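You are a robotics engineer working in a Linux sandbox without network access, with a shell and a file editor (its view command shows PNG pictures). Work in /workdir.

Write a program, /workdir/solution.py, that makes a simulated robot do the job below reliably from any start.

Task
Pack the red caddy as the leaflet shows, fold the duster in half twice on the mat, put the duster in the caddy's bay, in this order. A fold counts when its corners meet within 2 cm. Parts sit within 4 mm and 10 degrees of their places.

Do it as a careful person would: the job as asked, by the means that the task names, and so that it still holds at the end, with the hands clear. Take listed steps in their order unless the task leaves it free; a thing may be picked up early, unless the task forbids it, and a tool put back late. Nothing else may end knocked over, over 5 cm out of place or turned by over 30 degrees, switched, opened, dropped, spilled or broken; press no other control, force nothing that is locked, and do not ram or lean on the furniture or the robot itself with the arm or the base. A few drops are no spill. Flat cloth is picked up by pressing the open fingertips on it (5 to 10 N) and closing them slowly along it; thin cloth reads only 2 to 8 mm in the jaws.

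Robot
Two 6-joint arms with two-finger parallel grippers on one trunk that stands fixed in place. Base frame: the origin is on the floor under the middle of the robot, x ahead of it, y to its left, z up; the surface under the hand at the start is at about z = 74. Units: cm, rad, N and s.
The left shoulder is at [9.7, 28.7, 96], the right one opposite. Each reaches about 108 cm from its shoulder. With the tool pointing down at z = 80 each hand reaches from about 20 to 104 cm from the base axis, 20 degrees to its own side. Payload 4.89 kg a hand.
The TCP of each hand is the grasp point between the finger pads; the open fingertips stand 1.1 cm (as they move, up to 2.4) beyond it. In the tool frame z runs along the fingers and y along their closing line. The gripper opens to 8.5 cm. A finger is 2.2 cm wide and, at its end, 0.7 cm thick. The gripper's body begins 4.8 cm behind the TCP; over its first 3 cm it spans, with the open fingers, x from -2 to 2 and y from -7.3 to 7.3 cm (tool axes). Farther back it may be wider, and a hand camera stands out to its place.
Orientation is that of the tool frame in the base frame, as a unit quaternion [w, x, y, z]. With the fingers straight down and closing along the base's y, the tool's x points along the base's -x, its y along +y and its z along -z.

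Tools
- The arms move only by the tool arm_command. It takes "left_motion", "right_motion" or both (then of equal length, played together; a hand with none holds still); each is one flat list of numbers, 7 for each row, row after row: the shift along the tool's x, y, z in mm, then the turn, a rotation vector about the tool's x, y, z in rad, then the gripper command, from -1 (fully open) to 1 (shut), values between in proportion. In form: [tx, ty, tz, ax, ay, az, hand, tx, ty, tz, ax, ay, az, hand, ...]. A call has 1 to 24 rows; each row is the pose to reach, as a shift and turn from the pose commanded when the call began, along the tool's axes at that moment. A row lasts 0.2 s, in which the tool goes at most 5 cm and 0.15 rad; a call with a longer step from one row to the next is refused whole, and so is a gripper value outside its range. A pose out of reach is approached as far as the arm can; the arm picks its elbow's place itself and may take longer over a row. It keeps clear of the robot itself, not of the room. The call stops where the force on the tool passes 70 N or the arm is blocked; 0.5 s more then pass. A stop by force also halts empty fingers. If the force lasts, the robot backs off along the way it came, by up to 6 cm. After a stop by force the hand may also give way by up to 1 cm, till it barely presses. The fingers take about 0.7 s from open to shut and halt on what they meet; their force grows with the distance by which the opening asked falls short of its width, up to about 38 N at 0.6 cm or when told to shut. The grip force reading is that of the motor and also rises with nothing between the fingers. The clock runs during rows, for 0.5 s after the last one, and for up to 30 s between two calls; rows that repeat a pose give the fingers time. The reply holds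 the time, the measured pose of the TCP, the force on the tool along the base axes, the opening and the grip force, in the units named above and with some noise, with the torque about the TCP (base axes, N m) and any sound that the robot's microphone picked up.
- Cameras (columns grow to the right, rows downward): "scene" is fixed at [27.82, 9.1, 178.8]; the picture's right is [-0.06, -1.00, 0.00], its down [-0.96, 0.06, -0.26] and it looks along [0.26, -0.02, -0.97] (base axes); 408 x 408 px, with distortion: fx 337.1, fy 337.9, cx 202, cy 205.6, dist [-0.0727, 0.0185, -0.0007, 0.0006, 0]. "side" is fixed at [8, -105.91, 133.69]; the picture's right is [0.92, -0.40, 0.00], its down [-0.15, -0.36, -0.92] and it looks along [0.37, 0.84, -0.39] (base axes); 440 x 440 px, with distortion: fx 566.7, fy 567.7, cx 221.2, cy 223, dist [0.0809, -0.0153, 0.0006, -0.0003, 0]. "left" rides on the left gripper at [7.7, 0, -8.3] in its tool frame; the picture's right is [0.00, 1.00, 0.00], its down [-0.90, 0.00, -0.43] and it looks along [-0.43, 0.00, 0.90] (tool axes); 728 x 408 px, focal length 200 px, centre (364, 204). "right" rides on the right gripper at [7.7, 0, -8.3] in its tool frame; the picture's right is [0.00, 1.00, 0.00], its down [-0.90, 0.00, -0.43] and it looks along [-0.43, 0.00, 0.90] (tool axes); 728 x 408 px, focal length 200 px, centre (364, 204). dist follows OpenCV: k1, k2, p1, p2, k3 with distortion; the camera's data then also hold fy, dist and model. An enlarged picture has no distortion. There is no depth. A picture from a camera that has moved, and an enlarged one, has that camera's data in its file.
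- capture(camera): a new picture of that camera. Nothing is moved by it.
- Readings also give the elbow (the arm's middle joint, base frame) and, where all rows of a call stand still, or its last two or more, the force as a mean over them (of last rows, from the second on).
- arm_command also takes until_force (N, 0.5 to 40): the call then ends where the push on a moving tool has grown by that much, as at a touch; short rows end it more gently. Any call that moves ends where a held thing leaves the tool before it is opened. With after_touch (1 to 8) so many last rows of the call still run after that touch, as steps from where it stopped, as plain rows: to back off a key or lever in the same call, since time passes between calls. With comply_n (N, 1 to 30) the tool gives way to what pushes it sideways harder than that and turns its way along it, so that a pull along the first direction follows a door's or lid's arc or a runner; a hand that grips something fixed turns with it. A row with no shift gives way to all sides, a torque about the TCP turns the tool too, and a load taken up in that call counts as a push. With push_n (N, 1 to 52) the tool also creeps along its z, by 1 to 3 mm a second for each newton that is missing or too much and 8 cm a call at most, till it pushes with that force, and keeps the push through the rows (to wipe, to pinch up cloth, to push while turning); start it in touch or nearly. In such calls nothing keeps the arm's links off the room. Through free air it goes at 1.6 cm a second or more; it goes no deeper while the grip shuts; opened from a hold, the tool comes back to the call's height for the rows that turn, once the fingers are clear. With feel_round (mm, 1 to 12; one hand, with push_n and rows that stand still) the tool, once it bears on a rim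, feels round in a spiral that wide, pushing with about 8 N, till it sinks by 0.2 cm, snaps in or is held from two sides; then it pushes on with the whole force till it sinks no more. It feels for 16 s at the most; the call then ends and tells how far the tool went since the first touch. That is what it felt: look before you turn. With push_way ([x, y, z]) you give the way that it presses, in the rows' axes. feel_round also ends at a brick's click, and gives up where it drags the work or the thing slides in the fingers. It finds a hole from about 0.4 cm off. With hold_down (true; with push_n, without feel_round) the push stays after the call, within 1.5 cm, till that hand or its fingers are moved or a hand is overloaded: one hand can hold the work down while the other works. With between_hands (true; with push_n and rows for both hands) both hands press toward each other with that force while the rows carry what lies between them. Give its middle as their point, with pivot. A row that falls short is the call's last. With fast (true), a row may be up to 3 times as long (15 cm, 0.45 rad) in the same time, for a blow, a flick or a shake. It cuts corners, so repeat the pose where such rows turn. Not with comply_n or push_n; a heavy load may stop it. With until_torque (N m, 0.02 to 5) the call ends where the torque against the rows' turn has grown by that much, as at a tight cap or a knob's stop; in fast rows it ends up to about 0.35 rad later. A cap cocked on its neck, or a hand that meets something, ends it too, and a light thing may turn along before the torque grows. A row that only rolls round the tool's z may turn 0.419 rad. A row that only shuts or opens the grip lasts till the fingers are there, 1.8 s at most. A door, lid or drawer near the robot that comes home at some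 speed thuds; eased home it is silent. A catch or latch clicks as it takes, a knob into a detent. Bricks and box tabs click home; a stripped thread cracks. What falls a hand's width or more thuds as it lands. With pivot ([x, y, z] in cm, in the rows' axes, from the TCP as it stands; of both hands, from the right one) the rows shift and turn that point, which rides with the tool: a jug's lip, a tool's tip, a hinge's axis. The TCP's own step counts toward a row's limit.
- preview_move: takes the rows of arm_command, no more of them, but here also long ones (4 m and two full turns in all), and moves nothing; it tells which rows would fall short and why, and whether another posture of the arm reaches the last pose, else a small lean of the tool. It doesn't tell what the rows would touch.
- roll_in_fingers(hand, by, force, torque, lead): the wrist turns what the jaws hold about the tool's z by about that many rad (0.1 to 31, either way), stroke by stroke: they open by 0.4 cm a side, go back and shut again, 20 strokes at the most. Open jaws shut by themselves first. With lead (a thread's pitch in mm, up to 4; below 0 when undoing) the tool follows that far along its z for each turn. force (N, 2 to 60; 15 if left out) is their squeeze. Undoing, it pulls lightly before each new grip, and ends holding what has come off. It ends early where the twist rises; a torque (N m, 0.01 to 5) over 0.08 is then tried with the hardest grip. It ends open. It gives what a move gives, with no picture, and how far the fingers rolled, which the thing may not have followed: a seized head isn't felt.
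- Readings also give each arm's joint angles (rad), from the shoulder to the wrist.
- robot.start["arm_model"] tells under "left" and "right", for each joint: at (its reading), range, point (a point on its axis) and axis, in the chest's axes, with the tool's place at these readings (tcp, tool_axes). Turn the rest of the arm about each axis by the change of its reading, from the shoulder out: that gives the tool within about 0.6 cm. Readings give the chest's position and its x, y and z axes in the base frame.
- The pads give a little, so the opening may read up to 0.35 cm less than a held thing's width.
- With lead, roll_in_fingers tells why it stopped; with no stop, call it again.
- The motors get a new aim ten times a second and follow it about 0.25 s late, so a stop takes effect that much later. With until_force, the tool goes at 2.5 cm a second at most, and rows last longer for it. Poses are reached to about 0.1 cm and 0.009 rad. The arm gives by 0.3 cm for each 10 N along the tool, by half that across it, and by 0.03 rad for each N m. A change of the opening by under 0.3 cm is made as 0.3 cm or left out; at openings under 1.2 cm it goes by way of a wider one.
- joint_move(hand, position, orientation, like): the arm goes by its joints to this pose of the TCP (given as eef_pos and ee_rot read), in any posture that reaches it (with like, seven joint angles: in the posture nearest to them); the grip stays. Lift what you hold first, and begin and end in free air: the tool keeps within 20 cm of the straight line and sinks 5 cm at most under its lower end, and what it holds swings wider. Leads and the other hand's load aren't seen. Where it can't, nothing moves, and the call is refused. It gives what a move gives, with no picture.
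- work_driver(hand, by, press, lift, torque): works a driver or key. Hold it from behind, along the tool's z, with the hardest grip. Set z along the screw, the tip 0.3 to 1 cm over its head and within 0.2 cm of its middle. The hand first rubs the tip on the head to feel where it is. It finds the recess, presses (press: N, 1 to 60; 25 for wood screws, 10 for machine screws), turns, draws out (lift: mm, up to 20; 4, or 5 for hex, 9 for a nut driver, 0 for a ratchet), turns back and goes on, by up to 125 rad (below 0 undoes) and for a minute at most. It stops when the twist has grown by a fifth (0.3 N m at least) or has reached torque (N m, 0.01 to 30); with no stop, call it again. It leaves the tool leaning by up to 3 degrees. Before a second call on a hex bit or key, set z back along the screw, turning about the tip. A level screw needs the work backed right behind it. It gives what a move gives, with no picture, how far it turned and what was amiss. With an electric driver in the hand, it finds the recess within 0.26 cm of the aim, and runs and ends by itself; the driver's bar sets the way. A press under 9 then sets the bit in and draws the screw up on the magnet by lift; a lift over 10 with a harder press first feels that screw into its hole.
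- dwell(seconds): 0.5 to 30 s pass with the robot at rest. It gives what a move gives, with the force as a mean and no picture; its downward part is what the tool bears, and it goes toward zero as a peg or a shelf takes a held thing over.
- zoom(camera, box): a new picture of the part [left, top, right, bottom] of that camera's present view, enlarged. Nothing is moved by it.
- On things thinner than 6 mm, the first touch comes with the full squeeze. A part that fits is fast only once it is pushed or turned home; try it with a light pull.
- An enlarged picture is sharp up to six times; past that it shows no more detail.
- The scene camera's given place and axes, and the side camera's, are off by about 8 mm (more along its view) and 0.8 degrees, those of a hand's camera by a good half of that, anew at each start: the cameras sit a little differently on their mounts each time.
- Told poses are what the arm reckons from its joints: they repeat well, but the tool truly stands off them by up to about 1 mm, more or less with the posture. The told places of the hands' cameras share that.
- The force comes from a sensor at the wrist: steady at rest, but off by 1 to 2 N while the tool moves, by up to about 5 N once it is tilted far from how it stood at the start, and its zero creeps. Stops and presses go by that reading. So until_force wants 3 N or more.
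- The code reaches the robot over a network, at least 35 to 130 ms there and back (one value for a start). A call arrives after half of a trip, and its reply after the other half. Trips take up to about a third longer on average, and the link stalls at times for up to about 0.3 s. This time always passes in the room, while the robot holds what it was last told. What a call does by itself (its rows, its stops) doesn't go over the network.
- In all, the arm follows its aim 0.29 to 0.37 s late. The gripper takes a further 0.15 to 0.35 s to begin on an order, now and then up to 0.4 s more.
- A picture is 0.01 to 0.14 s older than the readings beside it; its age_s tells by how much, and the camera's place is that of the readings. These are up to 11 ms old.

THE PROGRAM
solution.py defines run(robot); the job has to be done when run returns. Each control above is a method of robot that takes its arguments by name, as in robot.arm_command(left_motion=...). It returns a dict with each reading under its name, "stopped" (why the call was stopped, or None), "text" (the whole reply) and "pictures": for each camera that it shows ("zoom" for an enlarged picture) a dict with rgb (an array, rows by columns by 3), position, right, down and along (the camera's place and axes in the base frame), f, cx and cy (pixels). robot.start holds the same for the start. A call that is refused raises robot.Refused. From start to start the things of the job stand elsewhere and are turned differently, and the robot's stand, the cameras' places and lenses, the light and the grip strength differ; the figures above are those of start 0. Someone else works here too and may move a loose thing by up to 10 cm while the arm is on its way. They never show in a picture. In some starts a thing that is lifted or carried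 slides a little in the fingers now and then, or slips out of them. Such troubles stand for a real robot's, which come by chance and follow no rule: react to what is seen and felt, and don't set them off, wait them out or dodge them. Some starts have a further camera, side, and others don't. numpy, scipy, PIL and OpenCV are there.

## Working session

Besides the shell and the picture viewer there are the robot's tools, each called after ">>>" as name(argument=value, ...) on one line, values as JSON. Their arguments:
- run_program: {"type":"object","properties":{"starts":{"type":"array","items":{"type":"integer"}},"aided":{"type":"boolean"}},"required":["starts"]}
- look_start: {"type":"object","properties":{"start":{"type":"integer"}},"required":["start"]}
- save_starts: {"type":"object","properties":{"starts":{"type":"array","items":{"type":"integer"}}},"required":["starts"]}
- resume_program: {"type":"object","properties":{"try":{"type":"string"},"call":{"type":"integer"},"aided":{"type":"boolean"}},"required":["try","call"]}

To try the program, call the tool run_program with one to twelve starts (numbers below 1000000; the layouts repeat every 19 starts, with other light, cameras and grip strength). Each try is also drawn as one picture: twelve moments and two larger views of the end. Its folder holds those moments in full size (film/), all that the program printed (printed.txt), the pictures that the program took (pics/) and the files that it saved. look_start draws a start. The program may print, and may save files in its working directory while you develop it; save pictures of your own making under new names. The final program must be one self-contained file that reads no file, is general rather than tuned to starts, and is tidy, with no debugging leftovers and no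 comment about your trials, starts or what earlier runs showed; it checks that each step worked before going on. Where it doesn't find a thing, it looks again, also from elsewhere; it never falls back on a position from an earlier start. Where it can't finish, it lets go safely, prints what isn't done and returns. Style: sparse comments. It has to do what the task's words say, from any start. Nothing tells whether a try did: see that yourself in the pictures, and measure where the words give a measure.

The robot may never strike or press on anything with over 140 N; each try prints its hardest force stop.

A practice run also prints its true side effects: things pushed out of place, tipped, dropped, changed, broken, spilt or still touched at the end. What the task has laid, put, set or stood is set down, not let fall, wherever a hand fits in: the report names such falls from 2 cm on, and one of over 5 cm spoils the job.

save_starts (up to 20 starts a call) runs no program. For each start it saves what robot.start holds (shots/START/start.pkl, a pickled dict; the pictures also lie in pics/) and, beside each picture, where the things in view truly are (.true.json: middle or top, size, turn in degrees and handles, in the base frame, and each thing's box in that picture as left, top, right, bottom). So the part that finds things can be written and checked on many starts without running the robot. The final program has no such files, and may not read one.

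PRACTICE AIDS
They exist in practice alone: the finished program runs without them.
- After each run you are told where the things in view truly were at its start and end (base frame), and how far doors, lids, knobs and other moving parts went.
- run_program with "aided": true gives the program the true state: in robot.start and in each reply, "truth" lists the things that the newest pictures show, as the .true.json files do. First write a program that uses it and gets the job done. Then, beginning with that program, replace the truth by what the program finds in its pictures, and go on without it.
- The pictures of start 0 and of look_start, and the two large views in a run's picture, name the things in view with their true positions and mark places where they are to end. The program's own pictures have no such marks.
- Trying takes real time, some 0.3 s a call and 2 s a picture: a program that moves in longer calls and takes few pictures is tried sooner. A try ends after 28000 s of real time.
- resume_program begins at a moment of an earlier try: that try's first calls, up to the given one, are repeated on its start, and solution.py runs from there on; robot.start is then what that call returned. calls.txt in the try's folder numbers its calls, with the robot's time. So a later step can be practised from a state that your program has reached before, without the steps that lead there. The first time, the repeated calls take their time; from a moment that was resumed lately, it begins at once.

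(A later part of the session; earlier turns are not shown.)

```bash
cd /workdir; for s in 128 119; do echo == $s; grep -E "^brake|TROUBLE" runs/128_start$s/log.txt | cut -c1-170 | sed -n 1,16p; done; echo == 130; grep -E "^bulb|TROUBLE" runs/128_start130/log.txt | cut -c1-170 | head -24;  echo == 127; grep -E "^box|TROUBLE" runs/128_start127/log.txt | cut -c1-170 | head -6; cat src/things.py | sed -n 20,171p
```

```text
== 128
brake fl hover t 67.8 w 0.0 lean 0.00 [75.18 17.51 78.4 ] [ 0.02 -0.01  0.  ] -92.0 0
brake fl down 0.45 t 74.9 w 7.25 lean 0.90 [75.04 17.55 78.4 ] [ 0.16 -0.05 -0.  ] -92.0 0
brake fl hover t 83.4 w 0.0 lean 0.00 [75.2  17.51 78.4 ] [ 0.   -0.01  0.  ] -92.0 0
brake fl down 0.44 t 90.3 w 7.25 lean 0.90 [74.98 17.53 78.4 ] [ 0.22 -0.03 -0.  ] -92.0 0
brake fl hover t 99.0 w 0.0 lean 0.00 [75.19 17.51 78.4 ] [ 0.01 -0.01  0.  ] -92.0 0
brake fl down 0.44 t 106.0 w 7.2 lean 0.90 [75.01 17.51 78.4 ] [ 0.19 -0.01 -0.  ] -92.0 0
brake fl hover t 115.0 w 0.0 lean 0.00 [75.16 17.51 78.4 ] [ 0.04 -0.01  0.  ] -92.0 0
brake fl down 0.44 t 122.3 w 7.2 lean 0.90 [75.01 17.54 78.4 ] [ 0.19 -0.04 -0.  ] -92.0 0
brake fl hover t 131.7 w 0.0 lean 0.00 [75.17 17.51 78.4 ] [ 0.03 -0.01  0.  ] -92.0 0
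brake fl down 0.50 t 139.2 w 7.2 lean 0.90 [75.06 17.53 78.4 ] [ 0.14 -0.03 -0.  ] -92.0 0
brake fl hover t 148.8 w 0.0 lean 0.00 [75.16 17.5  78.4 ] [0.04 0.   0.  ] -92.0 0
brake fl down 0.47 t 156.1 w 7.2 lean 0.90 [74.97 17.53 78.4 ] [ 0.23 -0.03 -0.  ] -92.0 0
brake fl TROUBLE the brake fluid bottle could not be approached t 157.9 w 7.2 lean 0.90 [74.97 17.53 78.4 ] [ 0.23 -0.03 -0.  ] -92.0 0
brake fl hover t 170.7 w 0.0 lean 0.00 [75.16 17.51 78.4 ] [ 0.04 -0.01  0.  ] -92.0 0
brake fl down 0.45 t 178.1 w 7.2 lean 0.90 [75.   17.55 78.4 ] [ 0.2  -0.05 -0.  ] -92.0 0
brake fl hover t 187.7 w 0.0 lean 0.00 [75.16 17.51 78.4 ] [ 0.04 -0.01  0.  ] -92.0 0
== 119
brake fl hover t 55.2 w 7.2 lean 0.00 [71.02 13.39 78.4 ] [-0.02  0.11 -0.  ] -90.0 0
brake fl hover t 57.6 w 7.2 lean 0.00 [71.06 13.41 78.4 ] [-0.06  0.09  0.  ] -90.0 0
brake fl hover t 59.9 w 7.2 lean 0.00 [71.02 13.41 78.4 ] [-0.02  0.09 -0.  ] -90.0 0
brake fl hover t 62.2 w 7.2 lean 0.00 [71.07 13.4  78.4 ] [-0.07  0.1   0.  ] -90.0 0
brake fl hover t 64.6 w 7.2 lean 0.00 [71.02 13.41 78.4 ] [-0.02  0.09 -0.  ] -90.0 0
brake fl hover t 66.9 w 7.2 lean 0.00 [71.06 13.39 78.4 ] [-0.06  0.11  0.  ] -90.0 0
brake fl TROUBLE the brake fluid bottle could not be approached t 66.9 w 7.2 lean 0.00 [71.06 13.39 78.4 ] [-0.06  0.11  0.  ] -90.0 0
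brake fl hover t 72.0 w 7.23 lean 0.00 [71.04 13.38 78.4 ] [-0.04  0.12 -0.  ] -90.0 0
brake fl hover t 74.3 w 7.23 lean 0.00 [71.05 13.39 78.4 ] [-0.05  0.11  0.  ] -90.0 0
brake fl hover t 76.5 w 7.23 lean 0.00 [71.05 13.41 78.4 ] [-0.05  0.09 -0.  ] -90.0 0
brake fl hover t 78.8 w 7.23 lean 0.00 [71.08 13.41 78.4 ] [-0.08  0.09  0.  ] -90.0 0
brake fl hover t 81.1 w 7.23 lean 0.00 [71.03 13.4  78.4 ] [-0.03  0.1  -0.  ] -90.0 0
brake fl hover t 83.4 w 7.23 lean 0.00 [71.06 13.41 78.4 ] [-0.06  0.09  0.  ] -90.0 0
brake fl TROUBLE the brake fluid bottle could not be approached t 83.4 w 7.23 lean 0.00 [71.06 13.41 78.4 ] [-0.06  0.09  0.  ] -90.0 0
brake fl hover t 88.4 w 7.2 lean 0.00 [71.03 13.38 78.4 ] [-0.03  0.12 -0.  ] -90.0 0
brake fl hover t 90.6 w 7.2 lean 0.00 [71.06 13.43 78.4 ] [-0.06  0.07  0.  ] -90.0 0
== 130
bulb car hover t 37.1 w 6.44 lean 0.00 [70.96  2.57 77.3 ] [ 0.04 -0.07  0.  ] -90.0 0
bulb car down 0.86 t 41.4 w 6.44 lean 0.00 [70.99  2.57 77.3 ] [ 0.01 -0.07  0.  ] -90.0 0
bulb car touch 0.62 F [ 0.3 -0.2  0.1] M [0.04 0.02 0.02] t 56.4 w 3.47 lean 0.01 [ 76.12 -34.53  80.12] [-0.52 -0.17 -0.92] -89.0 0
bulb car touch 0.59 F [-0.3 -0.2  0.4] M [ 0.01 -0.05  0.01] t 61.6 w 3.47 lean 0.00 [ 75.93 -34.6   79.79] [-0.23 -0.1  -0.59] -89.0 0
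bulb car touch 0.60 F [-0.5 -0.2  0.6] M [ 0.01 -0.13  0.01] t 66.8 w 3.47 lean 0.00 [ 75.92 -34.61  79.78] [-0.12 -0.09 -0.58] -89.0 0
bulb car touch 0.64 F [ 0.4 -0.5  0.3] M [ 0.09  0.01 -0.01] t 72.2 w 3.47 lean 0.01 [ 76.05 -34.66  79.83] [-0.65 -0.14 -0.63] -89.0 0
bulb car touch 0.61 F [-0.3  0.2  0.2] M [-0.03 -0.05  0.  ] t 77.5 w 3.47 lean 0.00 [ 75.81 -34.62  79.78] [-0.21  0.12 -0.58] -89.0 0
bulb car touch 0.59 F [0.3 0.  0.8] M [0. 0. 0.] t 82.8 w 3.47 lean 0.00 [ 75.91 -34.45  79.76] [-0.31 -0.35 -0.56] -89.0 0
bulb car touch 0.62 F [-0.8 -0.4  0.9] M [ 0.09 -0.14  0.  ] t 87.9 w 3.47 lean 0.00 [ 75.89 -34.8   79.83] [-0.19  0.1  -0.63] -89.0 0
bulb car touch 0.64 F [0.  0.  0.3] M [0.   0.01 0.  ] t 93.2 w 3.47 lean 0.00 [ 76.03 -34.43  79.78] [-0.53 -0.37 -0.58] -89.0 0
bulb car touch 0.41 F [ 0.1 -0.1  0.5] M [0.05 0.   0.02] t 98.7 w 3.47 lean 0.01 [ 75.82 -34.71  79.58] [-0.32  0.11 -0.38] -89.0 0
bulb car left t 101.7 w 4.25 lean 0.01 [ 75.87 -34.62  78.2 ] [ 1.13  0.02 -0.2 ] -89.0 71
bulb car hover t 103.8 w 6.44 lean 0.00 [ 77.13 -34.38  77.34] [-0.33 -0.22  0.66] -89.0 73
bulb car hover t 106.2 w 6.44 lean 0.00 [ 76.86 -34.64  77.26] [-0.16  0.04  0.64] -89.0 73
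bulb car down 0.61 t 111.0 w 6.44 lean 0.00 [ 77.4  -34.87  77.15] [-0.7   0.27  0.75] -89.0 73
bulb car hover t 114.9 w 6.44 lean 0.00 [ 76.8  -34.66  77.29] [-0.1   0.06  0.61] -89.0 73
bulb car down 0.62 t 119.8 w 6.44 lean 0.00 [ 77.5  -34.88  77.06] [-0.8   0.28  0.84] -89.0 73
bulb car hover t 123.4 w 6.44 lean 0.00 [ 75.83 -34.61  76.16] [0.87 0.01 1.74] -89.0 73
bulb car hover t 127.4 w 4.64 lean 0.00 [ 76.76 -34.51  77.8 ] [-0.06 -0.09  0.1 ] -89.0 73
bulb car TROUBLE no way to take the bulb carton t 127.4 w 4.64 lean 0.00 [ 76.76 -34.51  77.8 ] [-0.06 -0.09  0.1 ] -89.0 73
bulb car hover t 138.9 w 6.36 lean 0.30 [ 75.25 -35.59  78.11] [ 1.45  0.99 -0.21] -89.0 73
bulb car hover t 141.9 w 6.36 lean 0.15 [ 76.69 -34.51  77.86] [ 0.01 -0.09  0.04] -89.0 73
bulb car TROUBLE no way to take the bulb carton t 141.9 w 6.36 lean 0.15 [ 76.69 -34.51  77.86] [ 0.01 -0.09  0.04] -89.0 73
bulb car hover t 153.3 w 6.4 lean 0.30 [ 77.2  -34.74  77.07] [-0.5   0.14  0.83] -89.0 73
== 127
box span hover t 176.6 w 5.25 lean 0.00 [65.5  -2.43 75.5 ] [ 0.   -0.07 -0.  ] -90.0 0
box span down 0.99 t 180.1 w 5.25 lean 0.00 [65.51 -2.43 75.5 ] [-0.01 -0.07  0.  ] -90.0 0
box span TROUBLE a move was stopped (stopped in row 11 (right hand): the held thing left the tool; the commanded pose is now the measured one) t 185.6 w 0.0 lean 0.01 [65
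box span hover t 190.1 w 5.07 lean 0.00 [ 69.07 -16.04  78.3 ] [ 0.03  3.24 -2.8 ] -90.0 0
box span hover t 194.5 w 5.07 lean 0.75 [ 68.61 -15.77  78.3 ] [ 0.49  2.97 -2.8 ] -90.0 0
box span down 0.77 t 200.1 w 5.07 lean 0.75 [ 68.59 -15.68  78.3 ] [ 0.51  2.88 -2.8 ] -90.0 0
        self.round, self.extent = len(size) == 1, np.array([size[0], size[-1], height])
        self.period = np.pi / 2 if size[0] == size[-1] else np.pi
        self.pos = self.rot = None

    def half_height(self, rot):
        return np.abs(rot[2]) @ self.extent / 2 if not self.round else (
            abs(rot[2, 2]) * self.height + norm(rot[2, :2]) * self.size[0]) / 2

    def attitudes(self, fallen):
        """Ways to rest on a flat top: the part's axes, the height of its middle, and the turn after which it looks alike."""
        if not fallen:
            return [(np.eye(3), self.height / 2, 0 if self.round else self.period)]
        return [(turn(np.eye(3)[1 - k] * np.pi / 2), self.size[k] / 2, 2 * np.pi) for k in range(len(set(self.size)))]


PARTS = [
    Part('bulb carton', TEAL, (3.6, 3.6), 5.6, (14.6, -6.2), 3.0),
    Part('brake fluid bottle', WHITE, (2.8, 4.4), 7.8, (14.6, 0.0), 3.4,
         [prism(rectangle(2.1, 3.7), 0.35, 5.85, WHITE, rounding=0.35), prism(ring(1.95, 16), 6.2, 7.6, BLUE, caps=FOOT),
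          prism(ring(1.8, 16), 7.8, 7.8, BLUE, caps=TOP)], cap=BLUE),
    Part('chain lube can', ORANGE, (3.5,), 9.8, (14.6, 6.2), 4.6,
         [prism(ring(3.5), 0.12, 7.0, ORANGE, caps=FOOT), prism(ring(3.0), 7.7, 9.4, -WHITE, caps=FOOT),
          prism(ring(2.6, 24), 9.8, 9.8, -WHITE, caps=TOP)]),
    Part('tape roll', RED, (4.2,), 1.9, (8.6, -6.2), 0.75),
    Part('fuse carton', GREEN, (4.0, 2.6), 2.2, (8.6, -0.2), 0.85),
    Part('patch tin', BLUE, (5.0,), 2.4, (8.6, 6.1), 1.15,
         [prism(ring(5.0), 1.5, 2.25, BLUE, caps=FOOT), prism(ring(4.83), 2.4, 2.4, BLUE, caps=TOP)]),
    Part('box spanner', WHITE, (2.3, 7.6), 2.0, (3.0, -4.8), 0.65,
         [prism(rectangle(1.16, 2.0) + [0, y], 2.0, 2.0, WHITE, caps=TOP, spacing=0.2) for y in (-2.8, 2.8)]),
    Part('spark plug carton', LEMON, (2.2, 8.0), 2.2, (3.0, 4.7), 1.0),
]


def caddy_model(empty):
    """The foam's border and the floors of the empty pockets."""
    prisms = [prism(rectangle(*FOAM_SIZE) + FOAM_PLACE, FOAM_TOP, RIM_TOP, -RED - 0.5 * WHITE, hollow=True)]
    prisms += [prism(section(np.add(part.size, 0.25)) + part.pocket, POCKET_FLOOR, FOAM_TOP, WHITE, hollow=True)
               for part in empty]
    return np.vstack(prisms)


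def lifted(flat, z=TABLE):
    return at(flat, z), turn(UP * flat[2])


def flattened(pos, rot):
    return np.array([pos[0], pos[1], bearing(rot[:, 0])])


def likeness(view, colour):
    """How much each pixel looks like this colour, from 0 to 1."""
    chroma = view.tones @ CHROMA.T
    strength = np.linalg.norm(chroma, axis=2) + 1e-6
    if colour is WHITE:
        light = view.tones.mean(2)
        return np.clip((light - np.median(light) - 0.04) / 0.3, 0, 1) * np.clip((0.2 - strength) / 0.08, 0, 1)
    hue = np.float32(CHROMA @ colour)
    least = 0.2 if colour[2] > 0 else 0.12
    return np.clip((strength - least) / 0.1, 0, 1) * np.clip((chroma @ hue / strength - 0.93) / 0.05, 0, 1)


def guesses(part, view, near, reach, level, fallen):
    """Likely poses of the part: those whose outline has its colour inside and not outside."""
    image = likeness(view, part.colour)
    model = part.model[part.model[:, 12:15] @ part.colour > 0.99]
    steps = np.array(list(product(np.arange(-2.8, 3, 0.4), repeat=2)), np.float32)
    rings = int(np.ceil((reach - 3) / 6))
    found = []
    for tile in near[:2] + 6 * np.array(list(product(range(-rings, rings + 1), repeat=2))):
        floor = level(tile)
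        spread = view.project([at(tile + step, floor + part.height / 2) for step in steps[::4] * 1.3])
        if (sample(image, spread) * in_picture(view, spread)).max() < 0.3 and rings:
            continue
        for attitude, height, period in part.attitudes(fallen):
            best = []
            for yaw in np.arange(0, period + 0.01, 0.6 / max(*part.size, part.height * fallen)):
                pos, rot = at(tile, floor + height), turn(UP * yaw) @ attitude
                edges = Edges(model, view, pos, rot)
                rim = np.flatnonzero(edges.tone.any(1) | (part.colour is WHITE))
                if len(rim) < 12:
                    continue
                rim = rim[np.linspace(0, len(rim) - 1, 32).astype(int)]
                points, pixels = pos + edges.point[rim] @ rot.T, edges.pixels[rim]
                slopes = np.stack([view.project(points + axis) - view.project(points - axis) for axis in np.eye(3)[:2]]) / 2
                moved = np.float32(pixels) + (steps @ np.float32(slopes).reshape(2, -1)).reshape(len(steps), -1, 2)
                out = np.float32(0.35 * edges.normal * edges.scale[:, None])[rim]
                score = (sample(image, moved - out) - sample(image, moved + out)).mean(1)
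                best.append((score.max(), pos + at(steps[score.argmax()], 0), rot))
            found += sorted(best, key=lambda guess: -guess[0])[:1]
    return sorted((guess for guess in found if guess[0] > 0.15), key=lambda guess: -guess[0])


def find_part(part, view, near, reach, level, occupied, fallen):
    """The part's pose within about `reach` of `near`, or None."""
    results = []
    for score, pos, rot in [g for g in guesses(part, view, near, reach, level, fallen) if room_left(g[1], occupied) > 0][:5]:
        sight = unit(pos - view.origin)
        pos = pos + sight / sight[2] * (level(pos) + part.half_height(rot) - pos[2])
        uneven = len({level(pos + corner) for corner in block((0, 0), (1.5, 1.5), 0, 0)}) > 1 or level(pos) > TABLE + 1
        pos, rot, share = best_fit(part.model, view, pos, rot, 0.8 * unit(at(sight, 0)), 0.07,
                                   ASKEW if uneven else FLAT, radii=(0.7, 0.3, 0.12))
        if part.cap is not None:
            score = min(2 * score, sample(likeness(view, part.cap), view.project([pos + rot[:, 2] * (part.height / 2 - 0.6)]))[0])
        results.append((share + score, pos, rot))
        log(f'      guess {part.name} {score:.2f} {share:.2f} {pos.round(1)}')  #DBG
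    best = max(results, key=lambda result: result[0], default=[0])
    return best[1:] if best[0] > 1.25 else None


def top_view(view, image, middle, reach, z):
    """The image redrawn on a level plane, two cells to the cm, with x down its rows."""
    steps = np.arange(-reach, reach, 0.5)
    points = np.stack(np.broadcast_arrays(middle[0] + steps[:, None], middle[1] + steps, z), -1)
    pixels = view.project(points)
    ahead = (points - view.origin) @ view.axes[:, 2] > 0
    return sample(image, pixels) * (in_picture(view, pixels) & ahead), points[..., :2]


def spot_caddy(view):
    """A rough place for the caddy, from its square red bay and the black foam beside it."""
    red, points = top_view(view, likeness(view, RED), (70, -10), 70, TABLE + RIM_TOP)
    red = cv2.morphologyEx(np.uint8(red > 0.5), cv2.MORPH_OPEN, np.ones((7, 7), np.uint8))
    count, labels, stats, _ = cv2.connectedComponentsWithStats(red)
    light, found = view.tones.mean(2), []
    for label in range(1, count):
        if stats[label, cv2.CC_STAT_AREA] < 4 * 300:
            continue
        centre, size, angle = cv2.minAreaRect(np.float32(points[labels == label]))
        if not 17 < min(size) <= max(size) < 23:
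            continue
        for yaw in np.radians(angle) + np.arange(4) * np.pi / 2:
            pixels = view.project(place([*centre, yaw], [[x, y, TABLE + FOAM_TOP] for x in range(12, 25) for y in range(-8, 9)]))
            dark, bright = np.percentile(sample(light, pixels), [30, 90]) - np.median(light)
            if in_picture(view, pixels).mean() > 0.7 and dark < -0.1 and bright > dark + 0.5:
                found.append((bright - dark, [*place([*centre, yaw], [-BAY_PLACE[0], 0]), wrap(yaw)]))
    return np.array(max(found)[1]) if found else None


FIX_SPREAD = np.array([0.01, 0.01, 0.01, 0.5, 0.5, 1.0])


def calibrate_on_pockets(pictures, caddy):
    """The caddy's place and the hand camera's fix, from pictures of the empty pockets."""
    model, state = caddy_model(PARTS), np.r_[caddy, np.zeros(6)]
    for radius in (1.2, 0.6, 0.25, 0.1):
        edges = [Edges(model, View(p, state[3:]), *lifted(state)).match(radius) for p in pictures]

        def misfit(x):
            return np.concatenate([e.weight * e.misfit(View(p, x[3:]), *lifted(x)) for p, e in zip(pictures, edges)]
                                  + [0.03 * x[3:] / FIX_SPREAD])
        state = least_squares(misfit, state, loss='cauchy', f_scale=radius / 3).x
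    return state[:3], state[3:], min(e.support(*lifted(state)) / max(len(e.point), 100) for e in edges)
```

```bash
cd /workdir; cat src/edges.py | sed -n 1,106p; grep -h " down " runs/12[28]_*/log.txt runs/117_*/log.txt | awk '{print $1, ($3=="down"?$4:$3)}' | sort | awk '{a[$1]=a[$1]" "$2} END{for(k in a) print k, a[k]}' | cut -c1-420
```

```text
def rectangle(a, b):
    return np.array([[a, -b], [a, b], [-a, b], [-a, -b]]) / 2


def ring(diameter, count=40):
    return np.array([heading(a)[:2] for a in np.arange(count) * 2 * np.pi / count]) * diameter / 2 * (1 + 3.3 / count ** 2)


def section(size):
    return ring(*size) if len(size) == 1 else rectangle(*size)


def prism(corners, low, high, colour, rounding=0.0, hollow=False, caps=(True, True), spacing=0.35):
    """Points on a prism's edges, each with: direction, its two faces' normals, the colour within, rounding, kind."""
    ahead = np.roll(corners, -1, 0)
    normals = [np.cross(unit(at(b - a, 0)), UP) for a, b in zip(corners, ahead)]
    rows = []
    for k, (a, b) in enumerate(zip(corners, ahead)):
        lines = [(at(a, z), at(b, z), face, not rounding) for z, face, cap in zip((low, high), (-UP, UP), caps) if cap]
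        if not hollow and high > low:
            lines.append((at(a, low), at(a, high), normals[k - 1], len(corners) < 7 and not rounding))
        for p, q, face, sharp in lines:
            count = int(norm(q - p) / spacing) + 1
            rows += [[*(p + (q - p) * t), *unit(q - p), *normals[k], *face, *unit(colour), rounding, 2 if hollow else sharp]
                     for t in (np.arange(count) + 0.5) / count]
    return np.array(rows)


class Edges:
    """The edges of a model that a camera sees, as pixels with their outward normals."""

    def __init__(self, model, view, pos, rot):
        point, along, face_a, face_b, tone, rounding, kind = np.split(model, [3, 6, 9, 12, 15, 16], 1)
        sight = rot.T @ (view.origin - pos) - point
        front_a, front_b = (sight * face_a).sum(1) > 0, (sight * face_b).sum(1) > 0
        crease = front_a & front_b & (kind[:, 0] == 1)
        out = np.cross(along, sight)
        out *= np.sign((out * np.where(kind == 2, face_a, face_a + face_b)).sum(1, keepdims=True))
        out /= np.linalg.norm(out, axis=1, keepdims=True) + 1e-9
        point = point + rounding * out
        pixels = view.project(pos + point @ rot.T)
        seen = np.where(kind[:, 0] == 2, front_a == front_b, (front_a != front_b) | crease) & in_picture(view, pixels)
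        self.point, self.pixels, self.tone = point[seen], pixels[seen], np.where(crease[:, None], 0, tone)[seen]
        tangent = view.project(pos + (point + 0.02 * along)[seen] @ rot.T) - self.pixels
        outward = view.project(pos + (point + 0.02 * out)[seen] @ rot.T) - self.pixels
        normal = tangent[:, ::-1] * [1, -1] / (np.linalg.norm(tangent, axis=1, keepdims=True) + 1e-9)
        self.scale = (outward * normal).sum(1) / 0.02
        self.normal, self.scale = normal * np.sign(self.scale)[:, None], np.abs(self.scale) + 1e-6
        self.view = view

    def response(self, offsets):
        """Strength of the expected colour step at these distances, in pixels, along the normals."""
        pixels = self.pixels[:, None] + offsets[..., None] * self.normal[:, None]
        slope = sample(self.view.tones, pixels - self.normal[:, None]) - sample(self.view.tones, pixels + self.normal[:, None])
        return np.where(self.tone.any(1)[:, None], (slope * self.tone[:, None]).sum(2), 0.6 * np.linalg.norm(slope, axis=2))

    def match(self, radius):
        """Finds each edge in the picture within this many cm."""
        reach = np.maximum(radius * self.scale, 2.5)
        count = int(np.clip(reach.max(), 6, 40))
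        steps = np.linspace(-1, 1, 2 * count + 1)
        response = self.response(reach[:, None] * steps)
        peak = (response[:, 1:-1] >= response[:, :-2]) & (response[:, 1:-1] > response[:, 2:])
        best = (peak * response[:, 1:-1] * (1 - 0.6 * steps[1:-1] ** 2)).argmax(1)
        rows = np.arange(len(best))
        before, top, after = (response[rows, best + k] for k in range(3))
        self.weight = peak[rows, best] * np.clip(top / 0.03 - 0.4, 0, 1)
        shift = np.clip((before - after) / (2 * np.minimum(before - 2 * top + after, -1e-6)), -1, 1)
        self.target = self.pixels + self.normal * (reach * (steps[best + 1] + shift / count))[:, None]
        return self

    def misfit(self, view, pos, rot):
        return ((view.project(pos + self.point @ rot.T) - self.target) * self.normal).sum(1) / self.scale

    def support(self, pos, rot, tolerance=0.07):
        """How many of the edge points were found where the model puts them."""
        return float((self.weight * (np.abs(self.misfit(self.view, pos, rot)) < np.maximum(tolerance, 0.9 / self.scale))).sum())


FLAT, ASKEW = np.array([2, 2, 1e-3, 1e-4, 1e-4, 0.5]), np.array([2, 2, 0.15, 0.1, 0.1, 0.5])


def fit(model, view, pos, rot, spread=FLAT, axes=np.eye(3), radii=(0.5, 0.2, 0.1)):
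    """Fits a model's pose, free by `spread` (shifts, then turns) along `axes`; also gives the share of edges found."""
    def pose(x):
        return pos + axes @ (x * spread)[:3], turn(axes @ (x * spread)[3:]) @ rot

    x = np.zeros(6)
    for radius in radii:
        edges = Edges(model, view, *pose(x))
        if len(edges.point) < 12:
            return pos, rot, 0.0
        edges.match(radius)
        x = least_squares(lambda x: np.r_[edges.weight * edges.misfit(view, *pose(x)), 0.1 * x], x,
                          loss='cauchy', f_scale=radius / 3, max_nfev=12).x
    return *pose(x), edges.support(*pose(x), 0.7 * radius) / len(edges.point)


def best_fit(model, view, pos, rot, shift, twist, *freedom, **options):
    """The best of several fits, begun shifted and then twisted to either side."""
    fits = [fit(model, view, pos + side * shift, rot, *freedom, **options) for side in (0, -1, 1)]
    pos, rot, _ = max(fits, key=lambda found: found[2])
    fits += [fit(model, view, pos, turn(side * twist * UP) @ rot, *freedom, **options) for side in (-1, 1) if twist]
    return max(fits, key=lambda found: found[2])
tape  0.07 0.74 0.88 0.88 0.96 0.97 0.97 0.99 0.99 0.99 0.99 0.99 0.99 0.99 0.99 0.99 0.99 1.00 1.00 1.00 1.00 1.00 1.00 1.00 1.00 1.00 1.00 1.00 1.00 1.00 1.00 1.00 1.00 1.00 1.00 1.00 1.00
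brake  0.41 0.42 0.43 0.43 0.43 0.44 0.44 0.44 0.44 0.44 0.44 0.44 0.44 0.44 0.44 0.45 0.45 0.45 0.45 0.45 0.45 0.45 0.45 0.45 0.45 0.45 0.45 0.45 0.45 0.45 0.46 0.46 0.46 0.46 0.46 0.46 0.46 0.46 0.46 0.46 0.47 0.47 0.47 0.47 0.47 0.48 0.48 0.50 0.60 0.61 0.72 0.77 0.78 0.79 0.79 0.80 0.83 0.83 0.83 0.83 0.84 0.84 0.84 0.84 0.85 0.85 0.85 0.85 0.85 0.85 0.85 0.86 0.86 0.86 0.87 0.87 0.87 0.87 0.87 0.87 0.88 0.89 0.8
spark  0.58 0.86 0.87 0.91 0.96 0.98 0.98 1.00 1.00 1.00 1.00 1.00 1.00 1.00 1.00 1.00 1.00 1.00 1.00 1.00 1.00 1.00 1.00 1.00 1.00 1.00 1.00 1.00 1.00 1.00 1.00 1.00 1.00 1.00 1.00 1.00 1.00 1.00 1.00 1.00 1.00
patch  0.93 0.97 0.97 0.97 0.97 0.97 0.97 0.97 0.97 0.97 0.97 0.97 0.97 0.97 0.97 0.97 0.97 0.97 0.97 0.97 0.97 0.98 0.98 0.98 0.98 0.98 0.98 0.98 0.98 0.98 0.98 0.98 0.98 0.98 0.98 0.98 0.98 0.99
chain  0.54 0.58 0.66 0.91 0.95 0.95 0.95 0.96 0.96 0.96 0.96 0.96 0.96 0.96 0.97 0.97 0.97 0.97 0.97 0.97 0.97 0.97 0.97 0.97 0.97 0.97 0.98 0.98 0.98 0.98 0.98 0.98 0.98 0.99 0.99 0.99 0.99 0.99 0.99 0.99
bulb  0.28 0.31 0.34 0.39 0.54 0.61 0.61 0.62 0.74 0.75 0.78 0.80 0.80 0.83 0.83 0.83 0.83 0.84 0.84 0.84 0.84 0.85 0.85 0.85 0.85 0.85 0.85 0.85 0.86 0.86 0.86 0.86 0.86 0.87 0.87 0.87 0.87 0.87 0.89 0.90 0.98 0.99 1.00 1.00 1.00
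box  0.67 0.73 0.75 0.77 0.78 0.83 0.84 0.97 0.99 0.99 0.99 0.99 0.99 0.99 0.99 0.99 0.99 0.99 0.99 0.99 0.99 0.99 0.99 0.99 0.99 0.99 0.99 0.99 0.99 0.99 0.99 0.99 0.99 0.99 0.99 1.00 1.00 1.00 1.00 1.00 1.00 1.00 1.00 1.00 1.00
fuse  0.87 0.87 0.87 0.87 0.87 0.87 0.87 0.87 0.87 0.87 0.87 0.87 0.87 0.87 0.90 0.92 0.92 0.95 0.98 1.00 1.00 1.00 1.00 1.00 1.00 1.00 1.00 1.00 1.00 1.00 1.00 1.00 1.00 1.00 1.00 1.00
```

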